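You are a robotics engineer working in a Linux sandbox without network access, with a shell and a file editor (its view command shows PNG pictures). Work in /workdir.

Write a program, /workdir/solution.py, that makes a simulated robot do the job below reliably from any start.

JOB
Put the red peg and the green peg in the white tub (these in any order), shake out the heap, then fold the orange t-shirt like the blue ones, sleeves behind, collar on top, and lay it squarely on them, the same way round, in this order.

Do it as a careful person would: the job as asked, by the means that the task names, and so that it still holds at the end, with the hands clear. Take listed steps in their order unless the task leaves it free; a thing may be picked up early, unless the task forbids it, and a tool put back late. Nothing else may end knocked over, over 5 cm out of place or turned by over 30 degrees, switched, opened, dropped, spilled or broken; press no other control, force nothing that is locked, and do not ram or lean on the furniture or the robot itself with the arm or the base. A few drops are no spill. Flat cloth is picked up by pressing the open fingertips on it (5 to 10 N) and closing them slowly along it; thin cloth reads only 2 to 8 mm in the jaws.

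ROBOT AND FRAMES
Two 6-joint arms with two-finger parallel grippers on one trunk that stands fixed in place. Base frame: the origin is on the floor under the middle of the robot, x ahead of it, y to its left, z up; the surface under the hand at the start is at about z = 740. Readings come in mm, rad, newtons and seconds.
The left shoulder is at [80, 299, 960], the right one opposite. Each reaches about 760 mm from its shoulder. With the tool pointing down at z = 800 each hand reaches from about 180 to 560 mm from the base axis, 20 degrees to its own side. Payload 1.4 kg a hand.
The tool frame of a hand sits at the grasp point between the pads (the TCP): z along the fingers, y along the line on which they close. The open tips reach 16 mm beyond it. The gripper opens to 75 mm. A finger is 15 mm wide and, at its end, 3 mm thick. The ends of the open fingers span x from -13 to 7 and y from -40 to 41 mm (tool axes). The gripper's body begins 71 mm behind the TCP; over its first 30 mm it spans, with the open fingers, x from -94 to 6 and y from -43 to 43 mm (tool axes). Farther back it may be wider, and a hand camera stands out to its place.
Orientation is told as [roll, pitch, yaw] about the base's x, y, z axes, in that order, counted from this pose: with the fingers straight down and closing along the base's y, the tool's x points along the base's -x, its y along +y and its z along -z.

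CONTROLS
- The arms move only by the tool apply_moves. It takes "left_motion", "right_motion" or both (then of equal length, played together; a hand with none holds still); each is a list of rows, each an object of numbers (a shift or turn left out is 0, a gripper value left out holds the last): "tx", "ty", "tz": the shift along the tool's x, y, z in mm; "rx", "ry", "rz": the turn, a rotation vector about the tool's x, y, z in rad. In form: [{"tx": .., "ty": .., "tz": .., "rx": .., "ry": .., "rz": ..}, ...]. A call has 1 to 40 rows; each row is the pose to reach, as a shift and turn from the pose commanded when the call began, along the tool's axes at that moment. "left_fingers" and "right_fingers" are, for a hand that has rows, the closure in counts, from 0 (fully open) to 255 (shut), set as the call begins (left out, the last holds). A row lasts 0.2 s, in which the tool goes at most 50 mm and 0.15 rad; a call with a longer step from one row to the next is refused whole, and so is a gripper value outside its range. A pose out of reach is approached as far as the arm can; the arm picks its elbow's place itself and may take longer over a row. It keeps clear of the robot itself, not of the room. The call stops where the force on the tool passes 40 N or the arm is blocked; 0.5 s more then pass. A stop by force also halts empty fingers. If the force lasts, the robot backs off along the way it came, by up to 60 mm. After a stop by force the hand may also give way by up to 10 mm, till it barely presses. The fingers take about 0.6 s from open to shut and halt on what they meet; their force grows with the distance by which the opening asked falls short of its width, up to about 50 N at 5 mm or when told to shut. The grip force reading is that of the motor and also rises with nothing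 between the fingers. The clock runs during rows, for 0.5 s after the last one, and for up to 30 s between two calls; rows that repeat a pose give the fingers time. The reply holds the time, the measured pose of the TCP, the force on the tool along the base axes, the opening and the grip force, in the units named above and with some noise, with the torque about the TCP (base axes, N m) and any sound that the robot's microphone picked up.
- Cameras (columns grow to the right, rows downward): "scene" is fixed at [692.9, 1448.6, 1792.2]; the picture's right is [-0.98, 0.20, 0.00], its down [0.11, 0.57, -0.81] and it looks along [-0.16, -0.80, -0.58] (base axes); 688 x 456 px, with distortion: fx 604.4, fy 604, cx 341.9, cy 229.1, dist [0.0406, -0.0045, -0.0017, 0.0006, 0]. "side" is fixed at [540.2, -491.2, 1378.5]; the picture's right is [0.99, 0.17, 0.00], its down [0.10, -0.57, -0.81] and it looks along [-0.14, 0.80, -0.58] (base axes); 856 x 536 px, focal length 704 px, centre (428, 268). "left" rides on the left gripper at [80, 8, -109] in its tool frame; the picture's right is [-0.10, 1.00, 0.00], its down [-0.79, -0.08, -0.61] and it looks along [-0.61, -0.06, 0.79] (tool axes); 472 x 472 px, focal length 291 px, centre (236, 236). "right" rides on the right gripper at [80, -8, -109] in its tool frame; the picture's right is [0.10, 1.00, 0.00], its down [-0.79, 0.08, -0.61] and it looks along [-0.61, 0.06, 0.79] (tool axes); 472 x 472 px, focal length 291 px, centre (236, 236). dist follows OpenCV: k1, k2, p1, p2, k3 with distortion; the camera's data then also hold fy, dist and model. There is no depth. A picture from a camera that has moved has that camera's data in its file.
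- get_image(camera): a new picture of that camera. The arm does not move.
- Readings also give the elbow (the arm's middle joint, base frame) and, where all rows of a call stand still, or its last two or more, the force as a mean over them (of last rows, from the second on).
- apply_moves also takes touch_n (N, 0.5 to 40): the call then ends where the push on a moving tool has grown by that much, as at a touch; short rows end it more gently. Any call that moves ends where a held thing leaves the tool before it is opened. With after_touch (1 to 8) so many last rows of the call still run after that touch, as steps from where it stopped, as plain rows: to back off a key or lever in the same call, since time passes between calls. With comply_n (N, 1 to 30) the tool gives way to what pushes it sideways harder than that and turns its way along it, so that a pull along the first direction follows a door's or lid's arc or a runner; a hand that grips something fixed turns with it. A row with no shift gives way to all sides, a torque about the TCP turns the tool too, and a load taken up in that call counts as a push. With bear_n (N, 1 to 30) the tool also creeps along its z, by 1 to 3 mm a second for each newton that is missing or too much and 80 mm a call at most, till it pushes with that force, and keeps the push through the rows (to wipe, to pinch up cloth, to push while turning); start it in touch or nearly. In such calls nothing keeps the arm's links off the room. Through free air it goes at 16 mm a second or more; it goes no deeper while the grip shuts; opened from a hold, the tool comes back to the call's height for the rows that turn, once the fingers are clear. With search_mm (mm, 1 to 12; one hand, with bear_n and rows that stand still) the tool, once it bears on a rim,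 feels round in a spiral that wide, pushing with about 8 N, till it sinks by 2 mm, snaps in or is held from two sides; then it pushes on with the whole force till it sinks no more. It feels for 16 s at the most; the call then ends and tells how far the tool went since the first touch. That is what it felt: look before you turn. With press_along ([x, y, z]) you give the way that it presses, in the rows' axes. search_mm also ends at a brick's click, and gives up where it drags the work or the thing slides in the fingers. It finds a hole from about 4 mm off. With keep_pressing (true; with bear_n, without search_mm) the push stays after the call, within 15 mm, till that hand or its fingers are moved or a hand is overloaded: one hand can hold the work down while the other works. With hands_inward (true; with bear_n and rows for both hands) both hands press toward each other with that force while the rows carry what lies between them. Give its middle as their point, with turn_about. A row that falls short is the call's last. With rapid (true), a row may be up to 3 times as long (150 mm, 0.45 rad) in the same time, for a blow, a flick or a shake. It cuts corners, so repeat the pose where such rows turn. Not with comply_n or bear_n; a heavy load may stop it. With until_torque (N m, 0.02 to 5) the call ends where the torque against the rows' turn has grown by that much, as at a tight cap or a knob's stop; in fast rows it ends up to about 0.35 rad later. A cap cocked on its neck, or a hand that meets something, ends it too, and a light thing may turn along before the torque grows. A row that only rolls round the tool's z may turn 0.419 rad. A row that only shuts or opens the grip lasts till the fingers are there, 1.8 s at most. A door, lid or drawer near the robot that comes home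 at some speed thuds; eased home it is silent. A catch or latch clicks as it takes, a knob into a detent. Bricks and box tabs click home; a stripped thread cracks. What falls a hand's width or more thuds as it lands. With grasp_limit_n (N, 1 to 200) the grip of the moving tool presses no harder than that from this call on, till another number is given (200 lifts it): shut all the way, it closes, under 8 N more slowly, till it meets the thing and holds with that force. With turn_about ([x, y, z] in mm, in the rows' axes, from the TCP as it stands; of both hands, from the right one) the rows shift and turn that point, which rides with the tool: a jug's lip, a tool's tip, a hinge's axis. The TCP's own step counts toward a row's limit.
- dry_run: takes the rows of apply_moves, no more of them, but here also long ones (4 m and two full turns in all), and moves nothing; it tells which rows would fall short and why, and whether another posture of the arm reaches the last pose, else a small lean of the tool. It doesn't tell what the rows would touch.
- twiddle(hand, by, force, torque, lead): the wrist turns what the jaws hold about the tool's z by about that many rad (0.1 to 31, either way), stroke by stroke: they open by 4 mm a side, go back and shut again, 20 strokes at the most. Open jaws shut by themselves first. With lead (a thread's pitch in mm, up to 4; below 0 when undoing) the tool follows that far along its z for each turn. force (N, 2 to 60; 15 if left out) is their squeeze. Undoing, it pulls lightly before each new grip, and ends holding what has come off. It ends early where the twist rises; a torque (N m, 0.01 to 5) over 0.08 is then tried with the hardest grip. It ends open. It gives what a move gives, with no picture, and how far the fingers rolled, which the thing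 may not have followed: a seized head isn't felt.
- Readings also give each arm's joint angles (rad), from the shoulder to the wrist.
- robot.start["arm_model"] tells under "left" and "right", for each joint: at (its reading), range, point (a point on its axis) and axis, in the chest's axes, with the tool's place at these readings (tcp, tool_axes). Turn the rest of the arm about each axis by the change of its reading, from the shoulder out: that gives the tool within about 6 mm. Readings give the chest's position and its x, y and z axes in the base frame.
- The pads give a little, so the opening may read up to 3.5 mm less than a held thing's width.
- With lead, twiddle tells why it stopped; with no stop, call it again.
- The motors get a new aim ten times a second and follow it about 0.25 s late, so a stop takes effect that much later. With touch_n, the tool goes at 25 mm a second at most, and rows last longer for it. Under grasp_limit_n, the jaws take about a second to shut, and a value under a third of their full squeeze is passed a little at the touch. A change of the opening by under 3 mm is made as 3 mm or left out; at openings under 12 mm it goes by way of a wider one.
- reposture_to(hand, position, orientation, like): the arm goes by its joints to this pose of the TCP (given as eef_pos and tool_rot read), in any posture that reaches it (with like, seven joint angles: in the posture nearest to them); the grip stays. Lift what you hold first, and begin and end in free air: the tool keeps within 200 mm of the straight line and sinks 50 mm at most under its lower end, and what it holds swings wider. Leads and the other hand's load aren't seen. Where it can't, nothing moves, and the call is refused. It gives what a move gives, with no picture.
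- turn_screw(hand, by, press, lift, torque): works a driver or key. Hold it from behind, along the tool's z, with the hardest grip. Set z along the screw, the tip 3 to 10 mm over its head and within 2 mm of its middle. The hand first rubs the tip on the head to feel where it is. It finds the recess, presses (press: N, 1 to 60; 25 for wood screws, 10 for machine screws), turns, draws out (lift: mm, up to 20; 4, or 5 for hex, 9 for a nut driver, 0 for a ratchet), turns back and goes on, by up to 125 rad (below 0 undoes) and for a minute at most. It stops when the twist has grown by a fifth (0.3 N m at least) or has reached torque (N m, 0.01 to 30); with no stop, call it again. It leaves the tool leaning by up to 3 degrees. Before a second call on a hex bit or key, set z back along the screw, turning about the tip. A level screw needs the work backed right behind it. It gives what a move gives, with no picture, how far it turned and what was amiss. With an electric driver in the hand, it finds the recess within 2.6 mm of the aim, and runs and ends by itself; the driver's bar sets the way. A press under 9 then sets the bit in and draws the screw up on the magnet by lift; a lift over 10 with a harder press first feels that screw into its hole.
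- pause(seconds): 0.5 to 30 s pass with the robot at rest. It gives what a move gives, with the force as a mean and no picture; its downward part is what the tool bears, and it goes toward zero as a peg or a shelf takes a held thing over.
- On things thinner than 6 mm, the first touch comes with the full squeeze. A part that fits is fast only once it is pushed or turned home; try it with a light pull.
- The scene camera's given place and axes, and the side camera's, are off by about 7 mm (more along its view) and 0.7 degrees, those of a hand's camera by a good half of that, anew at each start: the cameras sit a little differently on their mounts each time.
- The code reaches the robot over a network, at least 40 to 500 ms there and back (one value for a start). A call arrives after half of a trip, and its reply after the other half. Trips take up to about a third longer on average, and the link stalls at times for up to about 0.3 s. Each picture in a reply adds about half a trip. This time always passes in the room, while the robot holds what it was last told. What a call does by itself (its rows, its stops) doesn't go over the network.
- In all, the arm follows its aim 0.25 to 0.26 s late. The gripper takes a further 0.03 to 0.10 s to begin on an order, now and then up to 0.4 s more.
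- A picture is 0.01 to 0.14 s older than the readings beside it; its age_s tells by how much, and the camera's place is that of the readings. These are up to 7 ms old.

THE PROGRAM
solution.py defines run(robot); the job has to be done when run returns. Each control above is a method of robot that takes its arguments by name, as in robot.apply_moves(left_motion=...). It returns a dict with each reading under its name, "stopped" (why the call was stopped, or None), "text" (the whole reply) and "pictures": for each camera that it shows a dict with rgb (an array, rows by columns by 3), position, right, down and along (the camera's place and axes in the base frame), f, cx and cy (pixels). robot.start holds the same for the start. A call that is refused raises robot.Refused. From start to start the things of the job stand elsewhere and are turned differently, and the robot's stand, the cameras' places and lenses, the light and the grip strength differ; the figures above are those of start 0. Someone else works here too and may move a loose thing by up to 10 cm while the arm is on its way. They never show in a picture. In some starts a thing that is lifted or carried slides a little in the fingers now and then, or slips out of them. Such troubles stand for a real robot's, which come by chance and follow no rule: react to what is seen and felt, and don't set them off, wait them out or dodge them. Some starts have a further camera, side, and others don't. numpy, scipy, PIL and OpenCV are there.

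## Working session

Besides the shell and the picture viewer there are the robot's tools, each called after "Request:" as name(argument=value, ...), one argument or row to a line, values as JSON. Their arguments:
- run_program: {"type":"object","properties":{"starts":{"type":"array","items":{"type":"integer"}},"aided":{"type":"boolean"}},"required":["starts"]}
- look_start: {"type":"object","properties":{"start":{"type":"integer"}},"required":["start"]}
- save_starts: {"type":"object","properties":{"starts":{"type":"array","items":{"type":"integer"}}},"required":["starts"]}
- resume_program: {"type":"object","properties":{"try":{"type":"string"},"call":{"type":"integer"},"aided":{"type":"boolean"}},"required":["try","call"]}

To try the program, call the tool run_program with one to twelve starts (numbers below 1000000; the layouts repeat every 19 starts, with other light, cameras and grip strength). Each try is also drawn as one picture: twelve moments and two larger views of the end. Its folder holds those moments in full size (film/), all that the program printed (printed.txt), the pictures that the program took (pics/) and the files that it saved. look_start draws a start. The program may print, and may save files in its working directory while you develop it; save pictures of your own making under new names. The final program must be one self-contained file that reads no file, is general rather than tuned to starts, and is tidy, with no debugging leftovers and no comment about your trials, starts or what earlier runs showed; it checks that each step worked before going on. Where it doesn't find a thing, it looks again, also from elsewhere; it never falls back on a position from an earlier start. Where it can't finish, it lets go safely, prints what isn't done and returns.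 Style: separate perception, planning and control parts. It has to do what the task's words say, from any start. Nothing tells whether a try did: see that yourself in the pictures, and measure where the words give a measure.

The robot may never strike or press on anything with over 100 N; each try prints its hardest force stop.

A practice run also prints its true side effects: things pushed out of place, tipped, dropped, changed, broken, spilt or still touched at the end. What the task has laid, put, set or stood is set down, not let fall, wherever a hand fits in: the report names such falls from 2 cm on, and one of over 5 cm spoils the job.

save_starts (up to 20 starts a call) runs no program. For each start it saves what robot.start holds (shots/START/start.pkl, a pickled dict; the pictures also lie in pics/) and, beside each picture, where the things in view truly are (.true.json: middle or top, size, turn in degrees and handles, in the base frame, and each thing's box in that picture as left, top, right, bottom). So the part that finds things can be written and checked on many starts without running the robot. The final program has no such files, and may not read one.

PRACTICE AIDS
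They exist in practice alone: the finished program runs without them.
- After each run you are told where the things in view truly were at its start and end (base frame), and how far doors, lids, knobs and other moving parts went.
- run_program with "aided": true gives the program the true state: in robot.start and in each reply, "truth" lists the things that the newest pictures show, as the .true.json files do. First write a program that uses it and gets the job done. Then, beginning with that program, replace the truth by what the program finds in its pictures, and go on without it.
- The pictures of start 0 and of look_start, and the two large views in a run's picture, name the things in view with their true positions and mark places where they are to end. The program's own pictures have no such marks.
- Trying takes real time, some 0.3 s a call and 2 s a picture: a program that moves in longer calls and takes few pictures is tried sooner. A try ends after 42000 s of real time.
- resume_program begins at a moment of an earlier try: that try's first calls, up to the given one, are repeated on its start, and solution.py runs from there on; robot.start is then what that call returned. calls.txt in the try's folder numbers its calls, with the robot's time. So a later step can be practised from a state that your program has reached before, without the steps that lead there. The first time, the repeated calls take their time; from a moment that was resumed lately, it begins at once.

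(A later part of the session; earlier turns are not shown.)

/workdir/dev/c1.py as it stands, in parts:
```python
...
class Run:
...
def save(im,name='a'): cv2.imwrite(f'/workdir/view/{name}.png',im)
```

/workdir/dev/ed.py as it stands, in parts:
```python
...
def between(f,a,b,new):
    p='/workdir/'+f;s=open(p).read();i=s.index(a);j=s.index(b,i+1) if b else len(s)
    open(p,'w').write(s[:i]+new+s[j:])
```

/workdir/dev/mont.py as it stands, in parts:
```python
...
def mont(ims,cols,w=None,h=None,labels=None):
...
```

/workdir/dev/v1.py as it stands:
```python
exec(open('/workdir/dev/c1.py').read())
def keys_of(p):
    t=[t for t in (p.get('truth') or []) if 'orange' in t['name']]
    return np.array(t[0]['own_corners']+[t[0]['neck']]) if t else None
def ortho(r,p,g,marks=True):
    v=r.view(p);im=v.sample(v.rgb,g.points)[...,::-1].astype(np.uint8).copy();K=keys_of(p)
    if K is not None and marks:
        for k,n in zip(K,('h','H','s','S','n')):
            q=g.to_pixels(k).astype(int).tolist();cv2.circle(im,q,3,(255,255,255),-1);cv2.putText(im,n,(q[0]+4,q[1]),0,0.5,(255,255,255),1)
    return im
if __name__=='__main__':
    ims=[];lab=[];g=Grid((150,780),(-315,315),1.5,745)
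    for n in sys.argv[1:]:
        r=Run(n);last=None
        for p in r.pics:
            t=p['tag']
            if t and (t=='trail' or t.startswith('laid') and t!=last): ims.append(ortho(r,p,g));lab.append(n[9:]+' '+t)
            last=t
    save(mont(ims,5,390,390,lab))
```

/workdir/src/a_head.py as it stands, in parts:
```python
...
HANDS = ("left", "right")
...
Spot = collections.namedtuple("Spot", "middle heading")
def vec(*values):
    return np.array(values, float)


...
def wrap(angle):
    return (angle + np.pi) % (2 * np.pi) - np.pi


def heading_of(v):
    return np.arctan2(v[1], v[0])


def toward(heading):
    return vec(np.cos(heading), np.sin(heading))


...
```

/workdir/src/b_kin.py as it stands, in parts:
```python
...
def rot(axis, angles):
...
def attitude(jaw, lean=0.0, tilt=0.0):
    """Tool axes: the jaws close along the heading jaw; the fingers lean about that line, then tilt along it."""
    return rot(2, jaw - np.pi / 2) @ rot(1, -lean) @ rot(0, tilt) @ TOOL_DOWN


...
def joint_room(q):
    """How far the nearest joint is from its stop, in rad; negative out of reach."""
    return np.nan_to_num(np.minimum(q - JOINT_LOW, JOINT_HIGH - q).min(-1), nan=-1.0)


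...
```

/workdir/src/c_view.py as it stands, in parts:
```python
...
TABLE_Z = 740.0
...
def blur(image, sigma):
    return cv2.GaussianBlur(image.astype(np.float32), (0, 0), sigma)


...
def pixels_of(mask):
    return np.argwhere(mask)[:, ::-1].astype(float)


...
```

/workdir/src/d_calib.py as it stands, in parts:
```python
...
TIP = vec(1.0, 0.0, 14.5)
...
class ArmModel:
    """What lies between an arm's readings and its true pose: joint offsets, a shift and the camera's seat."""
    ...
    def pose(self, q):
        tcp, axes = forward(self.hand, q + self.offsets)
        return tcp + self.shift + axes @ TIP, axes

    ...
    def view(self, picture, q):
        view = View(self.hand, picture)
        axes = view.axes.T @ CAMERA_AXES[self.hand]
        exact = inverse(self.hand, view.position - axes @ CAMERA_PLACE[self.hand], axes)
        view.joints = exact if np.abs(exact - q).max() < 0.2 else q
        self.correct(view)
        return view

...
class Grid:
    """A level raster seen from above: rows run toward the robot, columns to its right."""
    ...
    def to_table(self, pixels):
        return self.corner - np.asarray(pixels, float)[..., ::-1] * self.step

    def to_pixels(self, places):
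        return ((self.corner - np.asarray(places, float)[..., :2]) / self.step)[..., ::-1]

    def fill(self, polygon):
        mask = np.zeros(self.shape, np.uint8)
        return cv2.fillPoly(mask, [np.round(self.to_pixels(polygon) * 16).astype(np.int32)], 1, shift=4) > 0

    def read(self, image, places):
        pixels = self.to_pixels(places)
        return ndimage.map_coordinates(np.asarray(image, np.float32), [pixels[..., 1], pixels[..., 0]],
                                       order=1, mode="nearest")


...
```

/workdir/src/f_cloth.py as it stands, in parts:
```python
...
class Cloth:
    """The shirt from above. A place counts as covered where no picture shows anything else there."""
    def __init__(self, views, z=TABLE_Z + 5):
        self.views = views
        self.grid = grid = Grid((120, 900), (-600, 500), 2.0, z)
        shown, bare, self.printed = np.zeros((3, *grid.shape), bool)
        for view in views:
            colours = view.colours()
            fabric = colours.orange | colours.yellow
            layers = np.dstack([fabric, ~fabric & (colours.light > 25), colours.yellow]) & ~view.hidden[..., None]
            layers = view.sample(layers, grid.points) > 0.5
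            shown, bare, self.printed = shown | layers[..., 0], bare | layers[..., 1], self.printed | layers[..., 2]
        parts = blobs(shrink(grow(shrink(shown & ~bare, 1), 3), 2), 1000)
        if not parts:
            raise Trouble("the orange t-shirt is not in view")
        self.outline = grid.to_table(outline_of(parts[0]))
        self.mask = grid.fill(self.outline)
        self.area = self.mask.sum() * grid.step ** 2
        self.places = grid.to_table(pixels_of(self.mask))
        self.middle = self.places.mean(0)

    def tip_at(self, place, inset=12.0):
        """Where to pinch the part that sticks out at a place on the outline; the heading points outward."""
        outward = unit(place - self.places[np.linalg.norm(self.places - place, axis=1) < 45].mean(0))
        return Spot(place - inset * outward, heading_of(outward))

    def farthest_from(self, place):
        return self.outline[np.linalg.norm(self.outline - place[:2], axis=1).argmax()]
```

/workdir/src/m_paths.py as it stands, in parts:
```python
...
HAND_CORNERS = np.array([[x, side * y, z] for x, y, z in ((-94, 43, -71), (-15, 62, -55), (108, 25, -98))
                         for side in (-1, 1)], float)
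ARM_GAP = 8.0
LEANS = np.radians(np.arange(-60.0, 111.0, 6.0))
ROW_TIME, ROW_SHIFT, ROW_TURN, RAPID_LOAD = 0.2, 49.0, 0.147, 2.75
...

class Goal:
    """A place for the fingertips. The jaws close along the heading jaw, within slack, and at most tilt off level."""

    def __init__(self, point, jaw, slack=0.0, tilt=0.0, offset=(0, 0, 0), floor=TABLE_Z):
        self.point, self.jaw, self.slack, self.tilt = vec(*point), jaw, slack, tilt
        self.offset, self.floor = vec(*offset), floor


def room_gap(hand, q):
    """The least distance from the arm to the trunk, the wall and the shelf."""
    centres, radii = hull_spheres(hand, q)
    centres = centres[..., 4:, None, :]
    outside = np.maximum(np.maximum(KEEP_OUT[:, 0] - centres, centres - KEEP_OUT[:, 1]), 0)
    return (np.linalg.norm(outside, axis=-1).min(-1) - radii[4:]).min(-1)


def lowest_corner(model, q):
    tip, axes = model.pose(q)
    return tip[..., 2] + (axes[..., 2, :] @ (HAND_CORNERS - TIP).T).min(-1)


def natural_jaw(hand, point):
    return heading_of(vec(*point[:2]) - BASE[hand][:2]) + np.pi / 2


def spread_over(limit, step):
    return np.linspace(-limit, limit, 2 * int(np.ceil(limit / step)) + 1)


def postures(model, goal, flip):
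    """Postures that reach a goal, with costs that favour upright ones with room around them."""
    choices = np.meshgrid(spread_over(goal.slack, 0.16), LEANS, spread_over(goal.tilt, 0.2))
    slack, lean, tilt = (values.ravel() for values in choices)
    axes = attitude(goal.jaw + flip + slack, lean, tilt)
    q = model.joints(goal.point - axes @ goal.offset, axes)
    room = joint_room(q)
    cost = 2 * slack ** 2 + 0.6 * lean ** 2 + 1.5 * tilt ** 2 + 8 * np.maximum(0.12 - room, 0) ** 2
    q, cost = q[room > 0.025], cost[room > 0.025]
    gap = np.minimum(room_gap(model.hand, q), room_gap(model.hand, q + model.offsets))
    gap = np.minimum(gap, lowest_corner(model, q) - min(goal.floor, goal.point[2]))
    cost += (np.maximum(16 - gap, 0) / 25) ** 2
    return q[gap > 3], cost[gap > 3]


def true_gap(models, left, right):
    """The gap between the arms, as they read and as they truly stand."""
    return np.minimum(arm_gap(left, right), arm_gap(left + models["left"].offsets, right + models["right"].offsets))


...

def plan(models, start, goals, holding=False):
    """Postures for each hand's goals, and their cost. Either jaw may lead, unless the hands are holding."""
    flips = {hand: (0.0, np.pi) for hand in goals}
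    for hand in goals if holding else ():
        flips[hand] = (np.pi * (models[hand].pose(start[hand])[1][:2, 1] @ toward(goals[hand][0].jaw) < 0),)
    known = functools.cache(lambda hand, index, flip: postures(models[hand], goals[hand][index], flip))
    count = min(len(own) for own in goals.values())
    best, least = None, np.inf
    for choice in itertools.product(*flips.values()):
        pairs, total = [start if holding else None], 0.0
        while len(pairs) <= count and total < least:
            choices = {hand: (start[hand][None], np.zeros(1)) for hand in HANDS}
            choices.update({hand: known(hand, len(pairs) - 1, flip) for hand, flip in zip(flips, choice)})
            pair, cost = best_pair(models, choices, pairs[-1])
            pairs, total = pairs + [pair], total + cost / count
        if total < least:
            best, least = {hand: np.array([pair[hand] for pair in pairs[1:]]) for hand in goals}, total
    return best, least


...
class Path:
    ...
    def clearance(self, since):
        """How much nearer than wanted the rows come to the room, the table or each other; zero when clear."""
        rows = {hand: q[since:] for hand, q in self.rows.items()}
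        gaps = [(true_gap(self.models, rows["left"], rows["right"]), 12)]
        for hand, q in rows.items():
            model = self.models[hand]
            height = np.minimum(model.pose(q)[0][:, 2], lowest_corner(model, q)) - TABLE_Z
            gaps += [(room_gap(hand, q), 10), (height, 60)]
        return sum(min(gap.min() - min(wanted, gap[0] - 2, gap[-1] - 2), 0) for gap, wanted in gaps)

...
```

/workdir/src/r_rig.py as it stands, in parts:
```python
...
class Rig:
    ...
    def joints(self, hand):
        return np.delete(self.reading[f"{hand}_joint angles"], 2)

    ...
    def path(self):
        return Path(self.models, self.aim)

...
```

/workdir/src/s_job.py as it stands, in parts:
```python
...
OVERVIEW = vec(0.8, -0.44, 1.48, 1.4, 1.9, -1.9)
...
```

View /workdir/view/a.png

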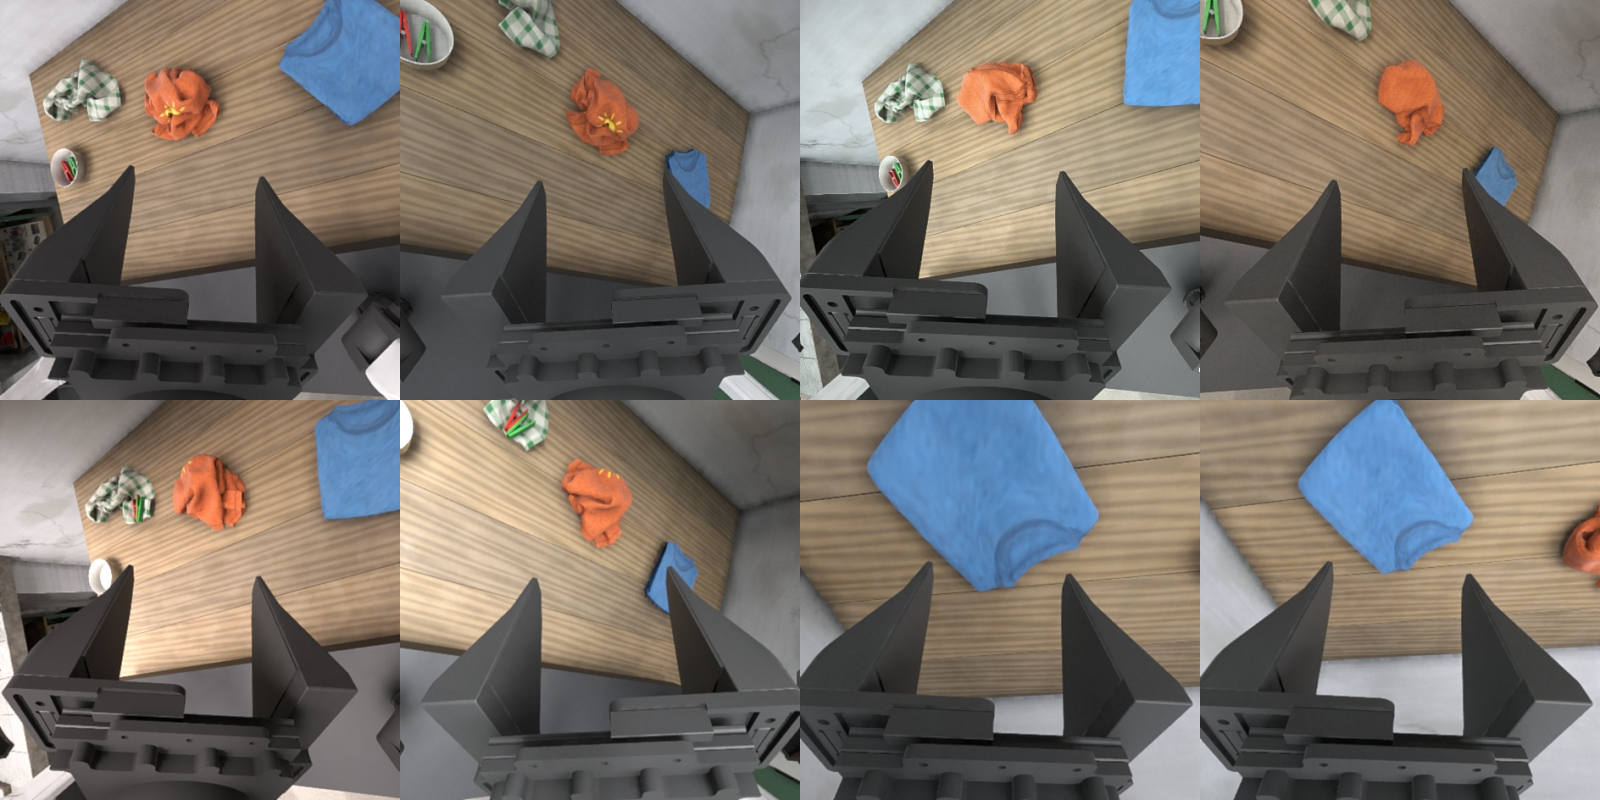

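```bash
cd /workdir; cat > /tmp/p.py <<'E'
import sys;sys.path.insert(0,'dev');from ed import *
between('src/m_paths.py','class Goal:','def room_gap','''class Goal:
    """A place for the fingertips. The jaws close along the heading jaw, within slack; the fingers point by tilt
    toward that heading, within sway. With an offset (tool axes), the place is meant for that point of the hand."""

    def __init__(self, point, jaw, slack=0.0, tilt=0.0, sway=0.0, offset=(0, 0, 0)):
        self.point, self.offset = vec(*point), vec(*offset)
        self.jaw, self.slack, self.tilt, self.sway = jaw, slack, tilt, sway


''')
between('src/m_paths.py','def lowest_corner','def natural_jaw','''def floor_gap(model, q, things=()):
    """The least height of the gripper's body and camera over the table, or over things (middle, radius) on it."""
    tip, axes = model.pose(q)
    corners = tip[..., None, :] + (HAND_CORNERS - TIP) @ np.swapaxes(axes, -1, -2)
    heights = corners[..., 2] - TABLE_Z
    for middle, radius in things:
        heights = heights - THING_HEIGHT * (np.linalg.norm(corners[..., :2] - middle, axis=-1) < radius)
    return heights.min(-1)


''')
between('src/m_paths.py','def postures','def true_gap','''def postures(model, goal, flip, things):
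    """Postures that reach a goal, with costs that favour upright ones with room around them."""
    choices = np.meshgrid(spread_over(goal.slack, 0.2), LEANS, spread_over(goal.sway, 0.25))
    slack, lean, sway = (values.ravel() for values in choices)
    axes = attitude(goal.jaw + flip + slack, lean, goal.tilt * np.cos(flip) + sway)
    q = model.joints(goal.point - axes @ goal.offset, axes)
    room = joint_room(q)
    cost = 2 * slack ** 2 + 0.6 * lean ** 2 + 1.5 * sway ** 2 + 8 * np.maximum(0.12 - room, 0) ** 2
    q, cost = q[room > 0.025], cost[room > 0.025]
    gap = np.minimum(room_gap(model.hand, q), room_gap(model.hand, q + model.offsets))
    gap = np.minimum(gap, floor_gap(model, q, things) - 6)
    cost += (np.maximum(16 - gap, 0) / 25) ** 2
    return q[gap > 3], cost[gap > 3]


''')
sub('src/m_paths.py','def plan(models, start, goals, holding=False):','def plan(models, start, goals, holding=False, things=()):',
 'postures(models[hand], goals[hand][index], flip))','postures(models[hand], goals[hand][index], flip, things))',
 'height = np.minimum(model.pose(q)[0][:, 2], lowest_corner(model, q)) - TABLE_Z','height = np.minimum(model.pose(q)[0][:, 2] - TABLE_Z, floor_gap(model, q))',
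 'ARM_GAP = 8.0\nLEANS = np.radians(np.arange(-60.0, 111.0, 6.0))','ARM_GAP, THING_HEIGHT = 8.0, 45.0\nLEANS = np.radians(np.arange(-60.0, 106.0, 7.5))')
E
python3 /tmp/p.py
cat > dev/t20.py <<'E'
exec(open('/workdir/dev/c1.py').read())
M={h:ArmModel(h) for h in HANDS};S={h:OVERVIEW for h in HANDS};D=np.radians
def desc(steps,goals):
    if steps is None: return '--'
    o=''
    for h in goals:
        ax=M[h].pose(steps[h])[1]
        o+=h[0]+' '.join('%d/%d'%(np.degrees(wrap(2*(heading_of(a[:,1])-g.jaw))/2),np.degrees(np.arccos(-a[2,2]))) for a,g in zip(ax,goals[h]))+' '
    return o
def best(tracks):
    out=[]
    for hs in (HANDS,HANDS[::-1]):
        g=dict(zip(hs,tracks));st,c=plan(M,S,g);out.append((c,desc(st,g)))
    return '%.1f %s'%min(out)
if __name__=='__main__':
  for y in (90,130,200):
    print(y,[(x,desc(plan(M,S,g)[0],g)) for x in (150,170,190,210,230,250,270,290) for g in [{'left':[Goal((x,y,742),0,1.57)]}]])
    print(y,[(x,desc(plan(M,S,g)[0],g)) for x in (560,600,620,640,660,680,700,720,740) for g in [{'left':[Goal((x,y,742),0,1.57)]}]])
  for al in (0,-10):
   for cx,cy in ((420,20),(440,20),(460,20)):
    v=vec(np.sin(D(al)),-np.cos(D(al)));u=vec(np.cos(D(al)),np.sin(D(al)))
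    P=lambda a,b,z:(*(vec(cx,cy)+a*u+(b-212)*v),742+z);ju,jv=heading_of(u),heading_of(v);t=time.time()
    print(al,cx)
    for s in (-1,1): print('   side',best([[Goal(P(s*a,b,0),ju,1.57),Goal(P(s*92,b,a-92),ju,1.2,0,.4),Goal(P(s*(184-a),b,15),ju,1.2,0,.2)] for a,b in((228,122),(138,408))]))
    print('   hem',best([[Goal(P(a,410,0),jv,1.2),Goal(P(a,222,150),jv,1.2,0,.4),Goal(P(a,60,25),jv,1.2,0,.4)] for a in(-64,64)]),'%.1f'%(time.time()-t))
E
python3 dev/t20.py
```

```text
90 [(150, '--'), (170, '--'), (190, '--'), (210, '--'), (230, 'l89/37 '), (250, 'l-11/29 '), (270, 'l0/22 '), (290, 'l0/0 ')]
90 [(560, 'l0/0 '), (600, 'l11/14 '), (620, 'l11/29 '), (640, 'l33/37 '), (660, 'l44/37 '), (680, '--'), (700, '--'), (720, '--'), (740, '--')]
130 [(150, '--'), (170, '--'), (190, '--'), (210, '--'), (230, 'l89/37 '), (250, 'l-11/29 '), (270, 'l0/22 '), (290, 'l0/0 ')]
130 [(560, 'l0/0 '), (600, 'l11/14 '), (620, 'l11/22 '), (640, 'l22/37 '), (660, 'l44/37 '), (680, 'l56/37 '), (700, '--'), (720, '--'), (740, '--')]
200 [(150, '--'), (170, '--'), (190, '--'), (210, '--'), (230, 'l-89/37 '), (250, 'l11/30 '), (270, 'l0/22 '), (290, 'l0/0 ')]
200 [(560, 'l0/0 '), (600, 'l11/7 '), (620, 'l11/22 '), (640, 'l22/22 '), (660, 'l22/37 '), (680, 'l44/37 '), (700, 'l67/37 '), (720, '--'), (740, '--')]
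0 420
   side inf --/workdir/dev/t20.py:8: RuntimeWarning: invalid value encountered in arccos
  o+=h[0]+' '.join('%d/%d'%(np.degrees(wrap(2*(heading_of(a[:,1])-g.jaw))/2),np.degrees(np.arccos(-a[2,2]))) for a,g in zip(ax,goals[h]))+' '
Traceback (most recent call last):
  File "/workdir/dev/t20.py", line 24, in <module>
    for s in (-1,1): print('   side',best([[Goal(P(s*a,b,0),ju,1.57),Goal(P(s*92,b,a-92),ju,1.2,0,.4),Goal(P(s*(184-a),b,15),ju,1.2,0,.2)] for a,b in((228,122),(138,408))]))
                                     ~~~~^^^^^^^^^^^^^^^^^^^^^^^^^^^^^^^^^^^^^^^^^^^^^^^^^^^^^^^^^^^^^^^^^^^^^^^^^^^^^^^^^^^^^^^^^^^^^^^^^^^^^^^^^^^^^^^^^^^^^^^^^^^^^^^^^^^
  File "/workdir/dev/t20.py", line 13, in best
    g=dict(zip(hs,tracks));st,c=plan(M,S,g);out.append((c,desc(st,g)))
                                                          ~~~~^^^^^^
  File "/workdir/dev/t20.py", line 8, in desc
    o+=h[0]+' '.join('%d/%d'%(np.degrees(wrap(2*(heading_of(a[:,1])-g.jaw))/2),np.degrees(np.arccos(-a[2,2]))) for a,g in zip(ax,goals[h]))+' '
            ~~~~~~~~^^^^^^^^^^^^^^^^^^^^^^^^^^^^^^^^^^^^^^^^^^^^^^^^^^^^^^^^^^^^^^^^^^^^^^^^^^^^^^^^^^^^^^^^^^^^^^^^^^^^^^^^^^^^^^^^^^^^^^^
  File "/workdir/dev/t20.py", line 8, in <genexpr>
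    o+=h[0]+' '.join('%d/%d'%(np.degrees(wrap(2*(heading_of(a[:,1])-g.jaw))/2),np.degrees(np.arccos(-a[2,2]))) for a,g in zip(ax,goals[h]))+' '
                     ~~~~~~~^~~~~~~~~~~~~~~~~~~~~~~~~~~~~~~~~~~~~~~~~~~~~~~~~~~~~~~~~~~~~~~~~~~~~~~~~~~~~~~~~~
ValueError: cannot convert float NaN to integer
```

```bash
cd /workdir; sed -i 's/np.arccos(-a\[2,2\])/np.arccos(min(1,-a[2,2]))/' dev/t20.py; cat > dev/t21.py <<'E'
__name__='x';exec(open('/workdir/dev/t20.py').read())
for al in (8,0,-8):
   for cx,cy in ((435,0),(455,0),(455,45),(455,-45),(475,0)):
    v=vec(np.sin(D(al)),-np.cos(D(al)));u=vec(np.cos(D(al)),np.sin(D(al)))
    P=lambda a,b,z:(*(vec(cx,cy)+a*u+(b-212)*v),742+z);ju,jv=heading_of(u),heading_of(v);t=time.time()
    o=''
    for s in (-1,1):
      for k in range(5):
        b_=best([[Goal(P(s*a,b,0),ju,1.57),Goal(P(s*92,b,a-92),ju,1.2,0,.4),Goal(P(s*(184-a),b,15),ju,1.2,0,.2)] for a,b in((228-15*k,122),(138,408))])
        if 'inf' not in b_: break
      o+=' | %d %s'%(k,b_[:4])
    print(al,cx,cy,o,'   hem',best([[Goal(P(a,410,0),jv,1.2),Goal(P(a,222,150),jv,1.2,0,.4),Goal(P(a,60,25),jv,1.2,0,.4)] for a in(-64,64)]),'%.1f'%(time.time()-t))
E
python3 dev/t21.py
```

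```text
8 435 0  | 3 0.2  | 0 0.3     hem 2.4 l68/37 11/29 14/18 r-57/0 6/27 34/37  0.6
8 455 0  | 1 0.9  | 0 0.6     hem inf -- 0.4
8 455 45  | 1 0.9  | 0 0.6     hem 0.8 l0/30 5/31 23/37 r0/22 9/31 39/49  0.4
8 455 -45  | 1 0.9  | 0 1.0     hem inf -- 0.2
8 475 0  | 0 0.4  | 1 0.9     hem inf -- 0.5
0 435 0  | 2 0.5  | 0 0.6     hem 0.7 l0/22 11/22 23/37 r22/7 3/18 28/31  0.5
0 455 0  | 1 0.3  | 1 0.9     hem 0.7 l0/22 11/22 25/43 r22/7 15/25 23/37  0.7
0 455 45  | 1 0.3  | 0 0.9     hem 1.0 r22/37 17/31 6/27 l-34/37 -15/25 -12/13  0.8
0 455 -45  | 1 0.3  | 2 0.9     hem 2.1 l-34/37 11/44 8/46 r-57/0 -40/27 -26/24  0.6
0 475 0  | 0 0.2  | 2 0.9     hem inf -- 0.6
-8 435 0  | 1 0.4  | 1 0.9     hem 0.9 r-22/14 0/30 1/13 l-45/37 -4/25 -1/13  0.6
-8 455 0  | 0 0.3  | 2 1.2     hem 1.0 l11/15 17/31 37/43 r22/7 4/25 41/38  0.5
-8 455 45  | 0 0.3  | 1 1.2     hem 0.9 r-22/14 0/30 3/18 l-45/37 -4/25 -1/13  0.5
-8 455 -45  | 0 0.3  | 4 0.6     hem 1.7 l-11/37 7/38 7/38 r-45/7 -46/37 -43/31  0.5
-8 475 0  | 0 0.1  | 4 0.9     hem 0.9 l11/22 18/38 37/43 r11/14 4/25 37/43  0.6
```

```bash
cd /workdir; cat > src/g_shirt.py <<'E'


# ---------------------------------------------------------------- perception: how the shirt lies
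# The pattern of the flat shirt: u runs across it from its middle, v from the collar to the hem.
HALF_PATTERN = np.array([(0, 12), (54, 0), (68, 12), (139, 45), (243, 122), (192, 195), (155, 182), (152, 425)], float)
PATTERN = np.vstack([HALF_PATTERN, HALF_PATTERN[:0:-1] * (-1, 1)])
SHOULDER, CUFF, HEM = HALF_PATTERN[[3, 4, 7]]
PATTERN_MIDDLE, PRINT_PLACE = vec(0, 205), vec(0, 177)


def flat_turn(angle):
    return rot(2, angle)[..., :2, :2]


def depth_in_pattern(uv):
    return cv2.pointPolygonTest(PATTERN.astype(np.float32), (float(uv[0]), float(uv[1])), True)


class Layout:
    """The pattern laid on the table, perhaps folded once: what would lie before the crease is turned over it."""

    def __init__(self, origin, angle, crease=None):
        self.origin, self.angle, self.crease = origin, angle, crease
        self.axes = flat_turn(angle)

    def beyond(self, places):
        return (places - self.crease.middle) @ toward(self.crease.heading)

    def mirrored(self, places):
        return places - 2 * self.beyond(places)[..., None] * toward(self.crease.heading)

    def place(self, uv):
        places = self.origin + np.asarray(uv, float) @ self.axes.T
        if self.crease is None:
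            return places
        return np.where(self.beyond(places)[..., None] < 0, self.mirrored(places), places)

    def material(self, places):
        return (places - self.origin) @ self.axes

    def layers_at(self, place):
        """The points of the pattern's plane that lie at a place."""
        return [self.material(p) for p in ([place] if self.crease is None else [place, self.mirrored(place)])]


class FoldedShapes:
    """The outlines that one fold gives the pattern, as coarse rasters along (s) and across (t) the crease."""

    STEP, SLEEVE_WEIGHT, SURPLUS_WEIGHT = 10.0, 0.45, 2.0
    S, T = np.arange(-300.0, 301.0, STEP), np.arange(STEP / 2, 540.0, STEP)
    ANGLES, DEPTHS = np.radians(np.arange(0.0, 360.0, 6.0)), np.arange(0.0, 271.0, STEP)
    SHIFTS = np.arange(-70.0, 71.0, STEP)

    def __init__(self):
        grid = Grid((-300, 300), (-100, 500), 2.0, 0.0)
        mask = grid.fill(PATTERN)
        cover = blur(mask, 2)
        weight = blur(mask * np.where(np.abs(grid.points[..., 0]) > HEM[0], self.SLEEVE_WEIGHT, 1), 2)
        across = np.arange(-self.T[-1] - self.DEPTHS[-1], self.T[-1] + 1, self.STEP)
        frame = np.stack(np.meshgrid(across, self.S, indexing="ij"), -1)
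        rows = [np.searchsorted(across, side * self.T - self.DEPTHS[:, None] - 1) for side in (1, -1)]
        kernels, totals = [], []
        for angle in self.ANGLES:
            uv = PATTERN_MIDDLE + frame @ flat_turn(angle).T
            covers, weights = (np.maximum(*grid.read(image, uv)[rows, :]) for image in (cover, weight))
            kernels.append(weights + self.SURPLUS_WEIGHT * covers)
            totals.append(weights.sum((1, 2)))
        self.totals = np.ravel(totals)
        self.kernels = np.reshape(kernels, (len(self.totals), -1))
        prints = (PRINT_PLACE - PATTERN_MIDDLE) @ flat_turn(self.ANGLES)
        self.print_t = np.abs(prints[:, :1] + self.DEPTHS).ravel()
        self.print_s = np.repeat(prints[:, 1], len(self.DEPTHS))

    def fit(self, cloth):
        """The layout that explains the cloth best, and the share of its area that stays unexplained."""
        return min((self.fit_at(cloth, crease) for crease in cloth.straight_sides()), key=lambda entry: entry[1])

    def fit_at(self, cloth, crease):
        axes = flat_turn(crease.heading)
        start = crease.middle + axes[:, 1] * ((cloth.middle - crease.middle) @ axes[:, 1])
        shift, t, s = np.meshgrid(self.SHIFTS, self.T, self.S, indexing="ij")
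        seen = cloth.grid.read(cloth.soft, start + np.stack([t, s + shift], -1) @ axes.T).reshape(len(shift), -1)
        cells = cloth.area / self.STEP ** 2
        misfit = (self.totals[:, None] - self.kernels @ seen.T) / cells + self.SURPLUS_WEIGHT
        if cloth.print_place is not None:
            t, s = (cloth.print_place - start) @ axes
            off = np.hypot(self.print_t[:, None] - t, self.print_s[:, None] + self.SHIFTS - s)
            misfit += np.clip(off - 25, 0, 80) / 300
        i, j, k = np.unravel_index(misfit.argmin(), (len(self.ANGLES), len(self.DEPTHS), len(self.SHIFTS)))
        angle = crease.heading - self.ANGLES[i]
        middle = start + axes @ (self.DEPTHS[j], self.SHIFTS[k])
        return Layout(middle - flat_turn(angle) @ PATTERN_MIDDLE, angle, crease), float(misfit.min())
E
cat > /tmp/p.py <<'E'
import sys;sys.path.insert(0,'dev');from ed import *
sub('src/f_cloth.py','''        self.middle = self.places.mean(0)
''','''        self.middle = self.places.mean(0)
        self.soft = blur(self.mask, 2)
        printed = self.printed & self.mask
        self.print_place = grid.to_table(pixels_of(printed).mean(0)) if printed.sum() > 60 else None

    def straight_sides(self):
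        """The long sides of the outline's hull, each as a place on it and the heading into the cloth."""
        hull = cv2.approxPolyDP(cv2.convexHull(self.outline.astype(np.float32)), 14, True)[:, 0]
        sides = sorted(zip(hull, np.roll(hull, -1, 0)), key=lambda side: -np.linalg.norm(side[1] - side[0]))
        for a, b in sides[:5]:
            heading = heading_of(b - a) + np.pi / 2
            heading += np.pi * (toward(heading) @ (self.middle - a) < 0)
            yield Spot(toward(heading) * (np.percentile(self.places @ toward(heading), 2.5) - 5), heading)
''')
E
python3 /tmp/p.py
cat > dev/v3.py <<'E'
import sys
_m=__name__;__name__='x';exec(open('/workdir/dev/v1.py').read())
def states(r,pre='laid'):
    out=[];last=None
    for p in r.pics:
        t=p['tag']
        if t and t.startswith(pre) and p['cam'] in HANDS:
            if t!=last: out.append([])
            out[-1].append(p)
        last=t
    return out
def draw(im,g,lay,col=(0,255,0)):
    P=np.vstack([np.linspace(a,b,12) for a,b in zip(PATTERN,np.roll(PATTERN,-1,0))])
    cv2.polylines(im,[g.to_pixels(lay.place(P)).astype(np.int32)],True,col,1,cv2.LINE_AA)
    for uv,c in ((CUFF,(255,0,0)),(HEM,(255,0,255))):
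        for s in (1,-1): cv2.circle(im,g.to_pixels(lay.place(uv*(s,1))).astype(int).tolist(),4,c,-1)
if _m=='__main__':
    t=time.time();F=FoldedShapes();print(time.time()-t);ims=[];lab=[];g=Grid((150,780),(-315,315),1.5,745)
    for n in sys.argv[1:]:
        r=Run(n)
        for ps in states(r):
            c=Cloth([r.view(p) for p in ps]);t=time.time();lay,m=F.fit(c);im=ortho(r,ps[0],g);draw(im,g,lay)
            ims.append(im);lab.append(f'{n[9:]} {ps[0]["tag"]} {m:.2f} {time.time()-t:.2f}s')
    save(mont(ims,5,390,390,lab))
E
python3 dev/v3.py 007_start4 007_start8 007_start10 007_start6 007_start7
```

```text
0.16162443161010742
```

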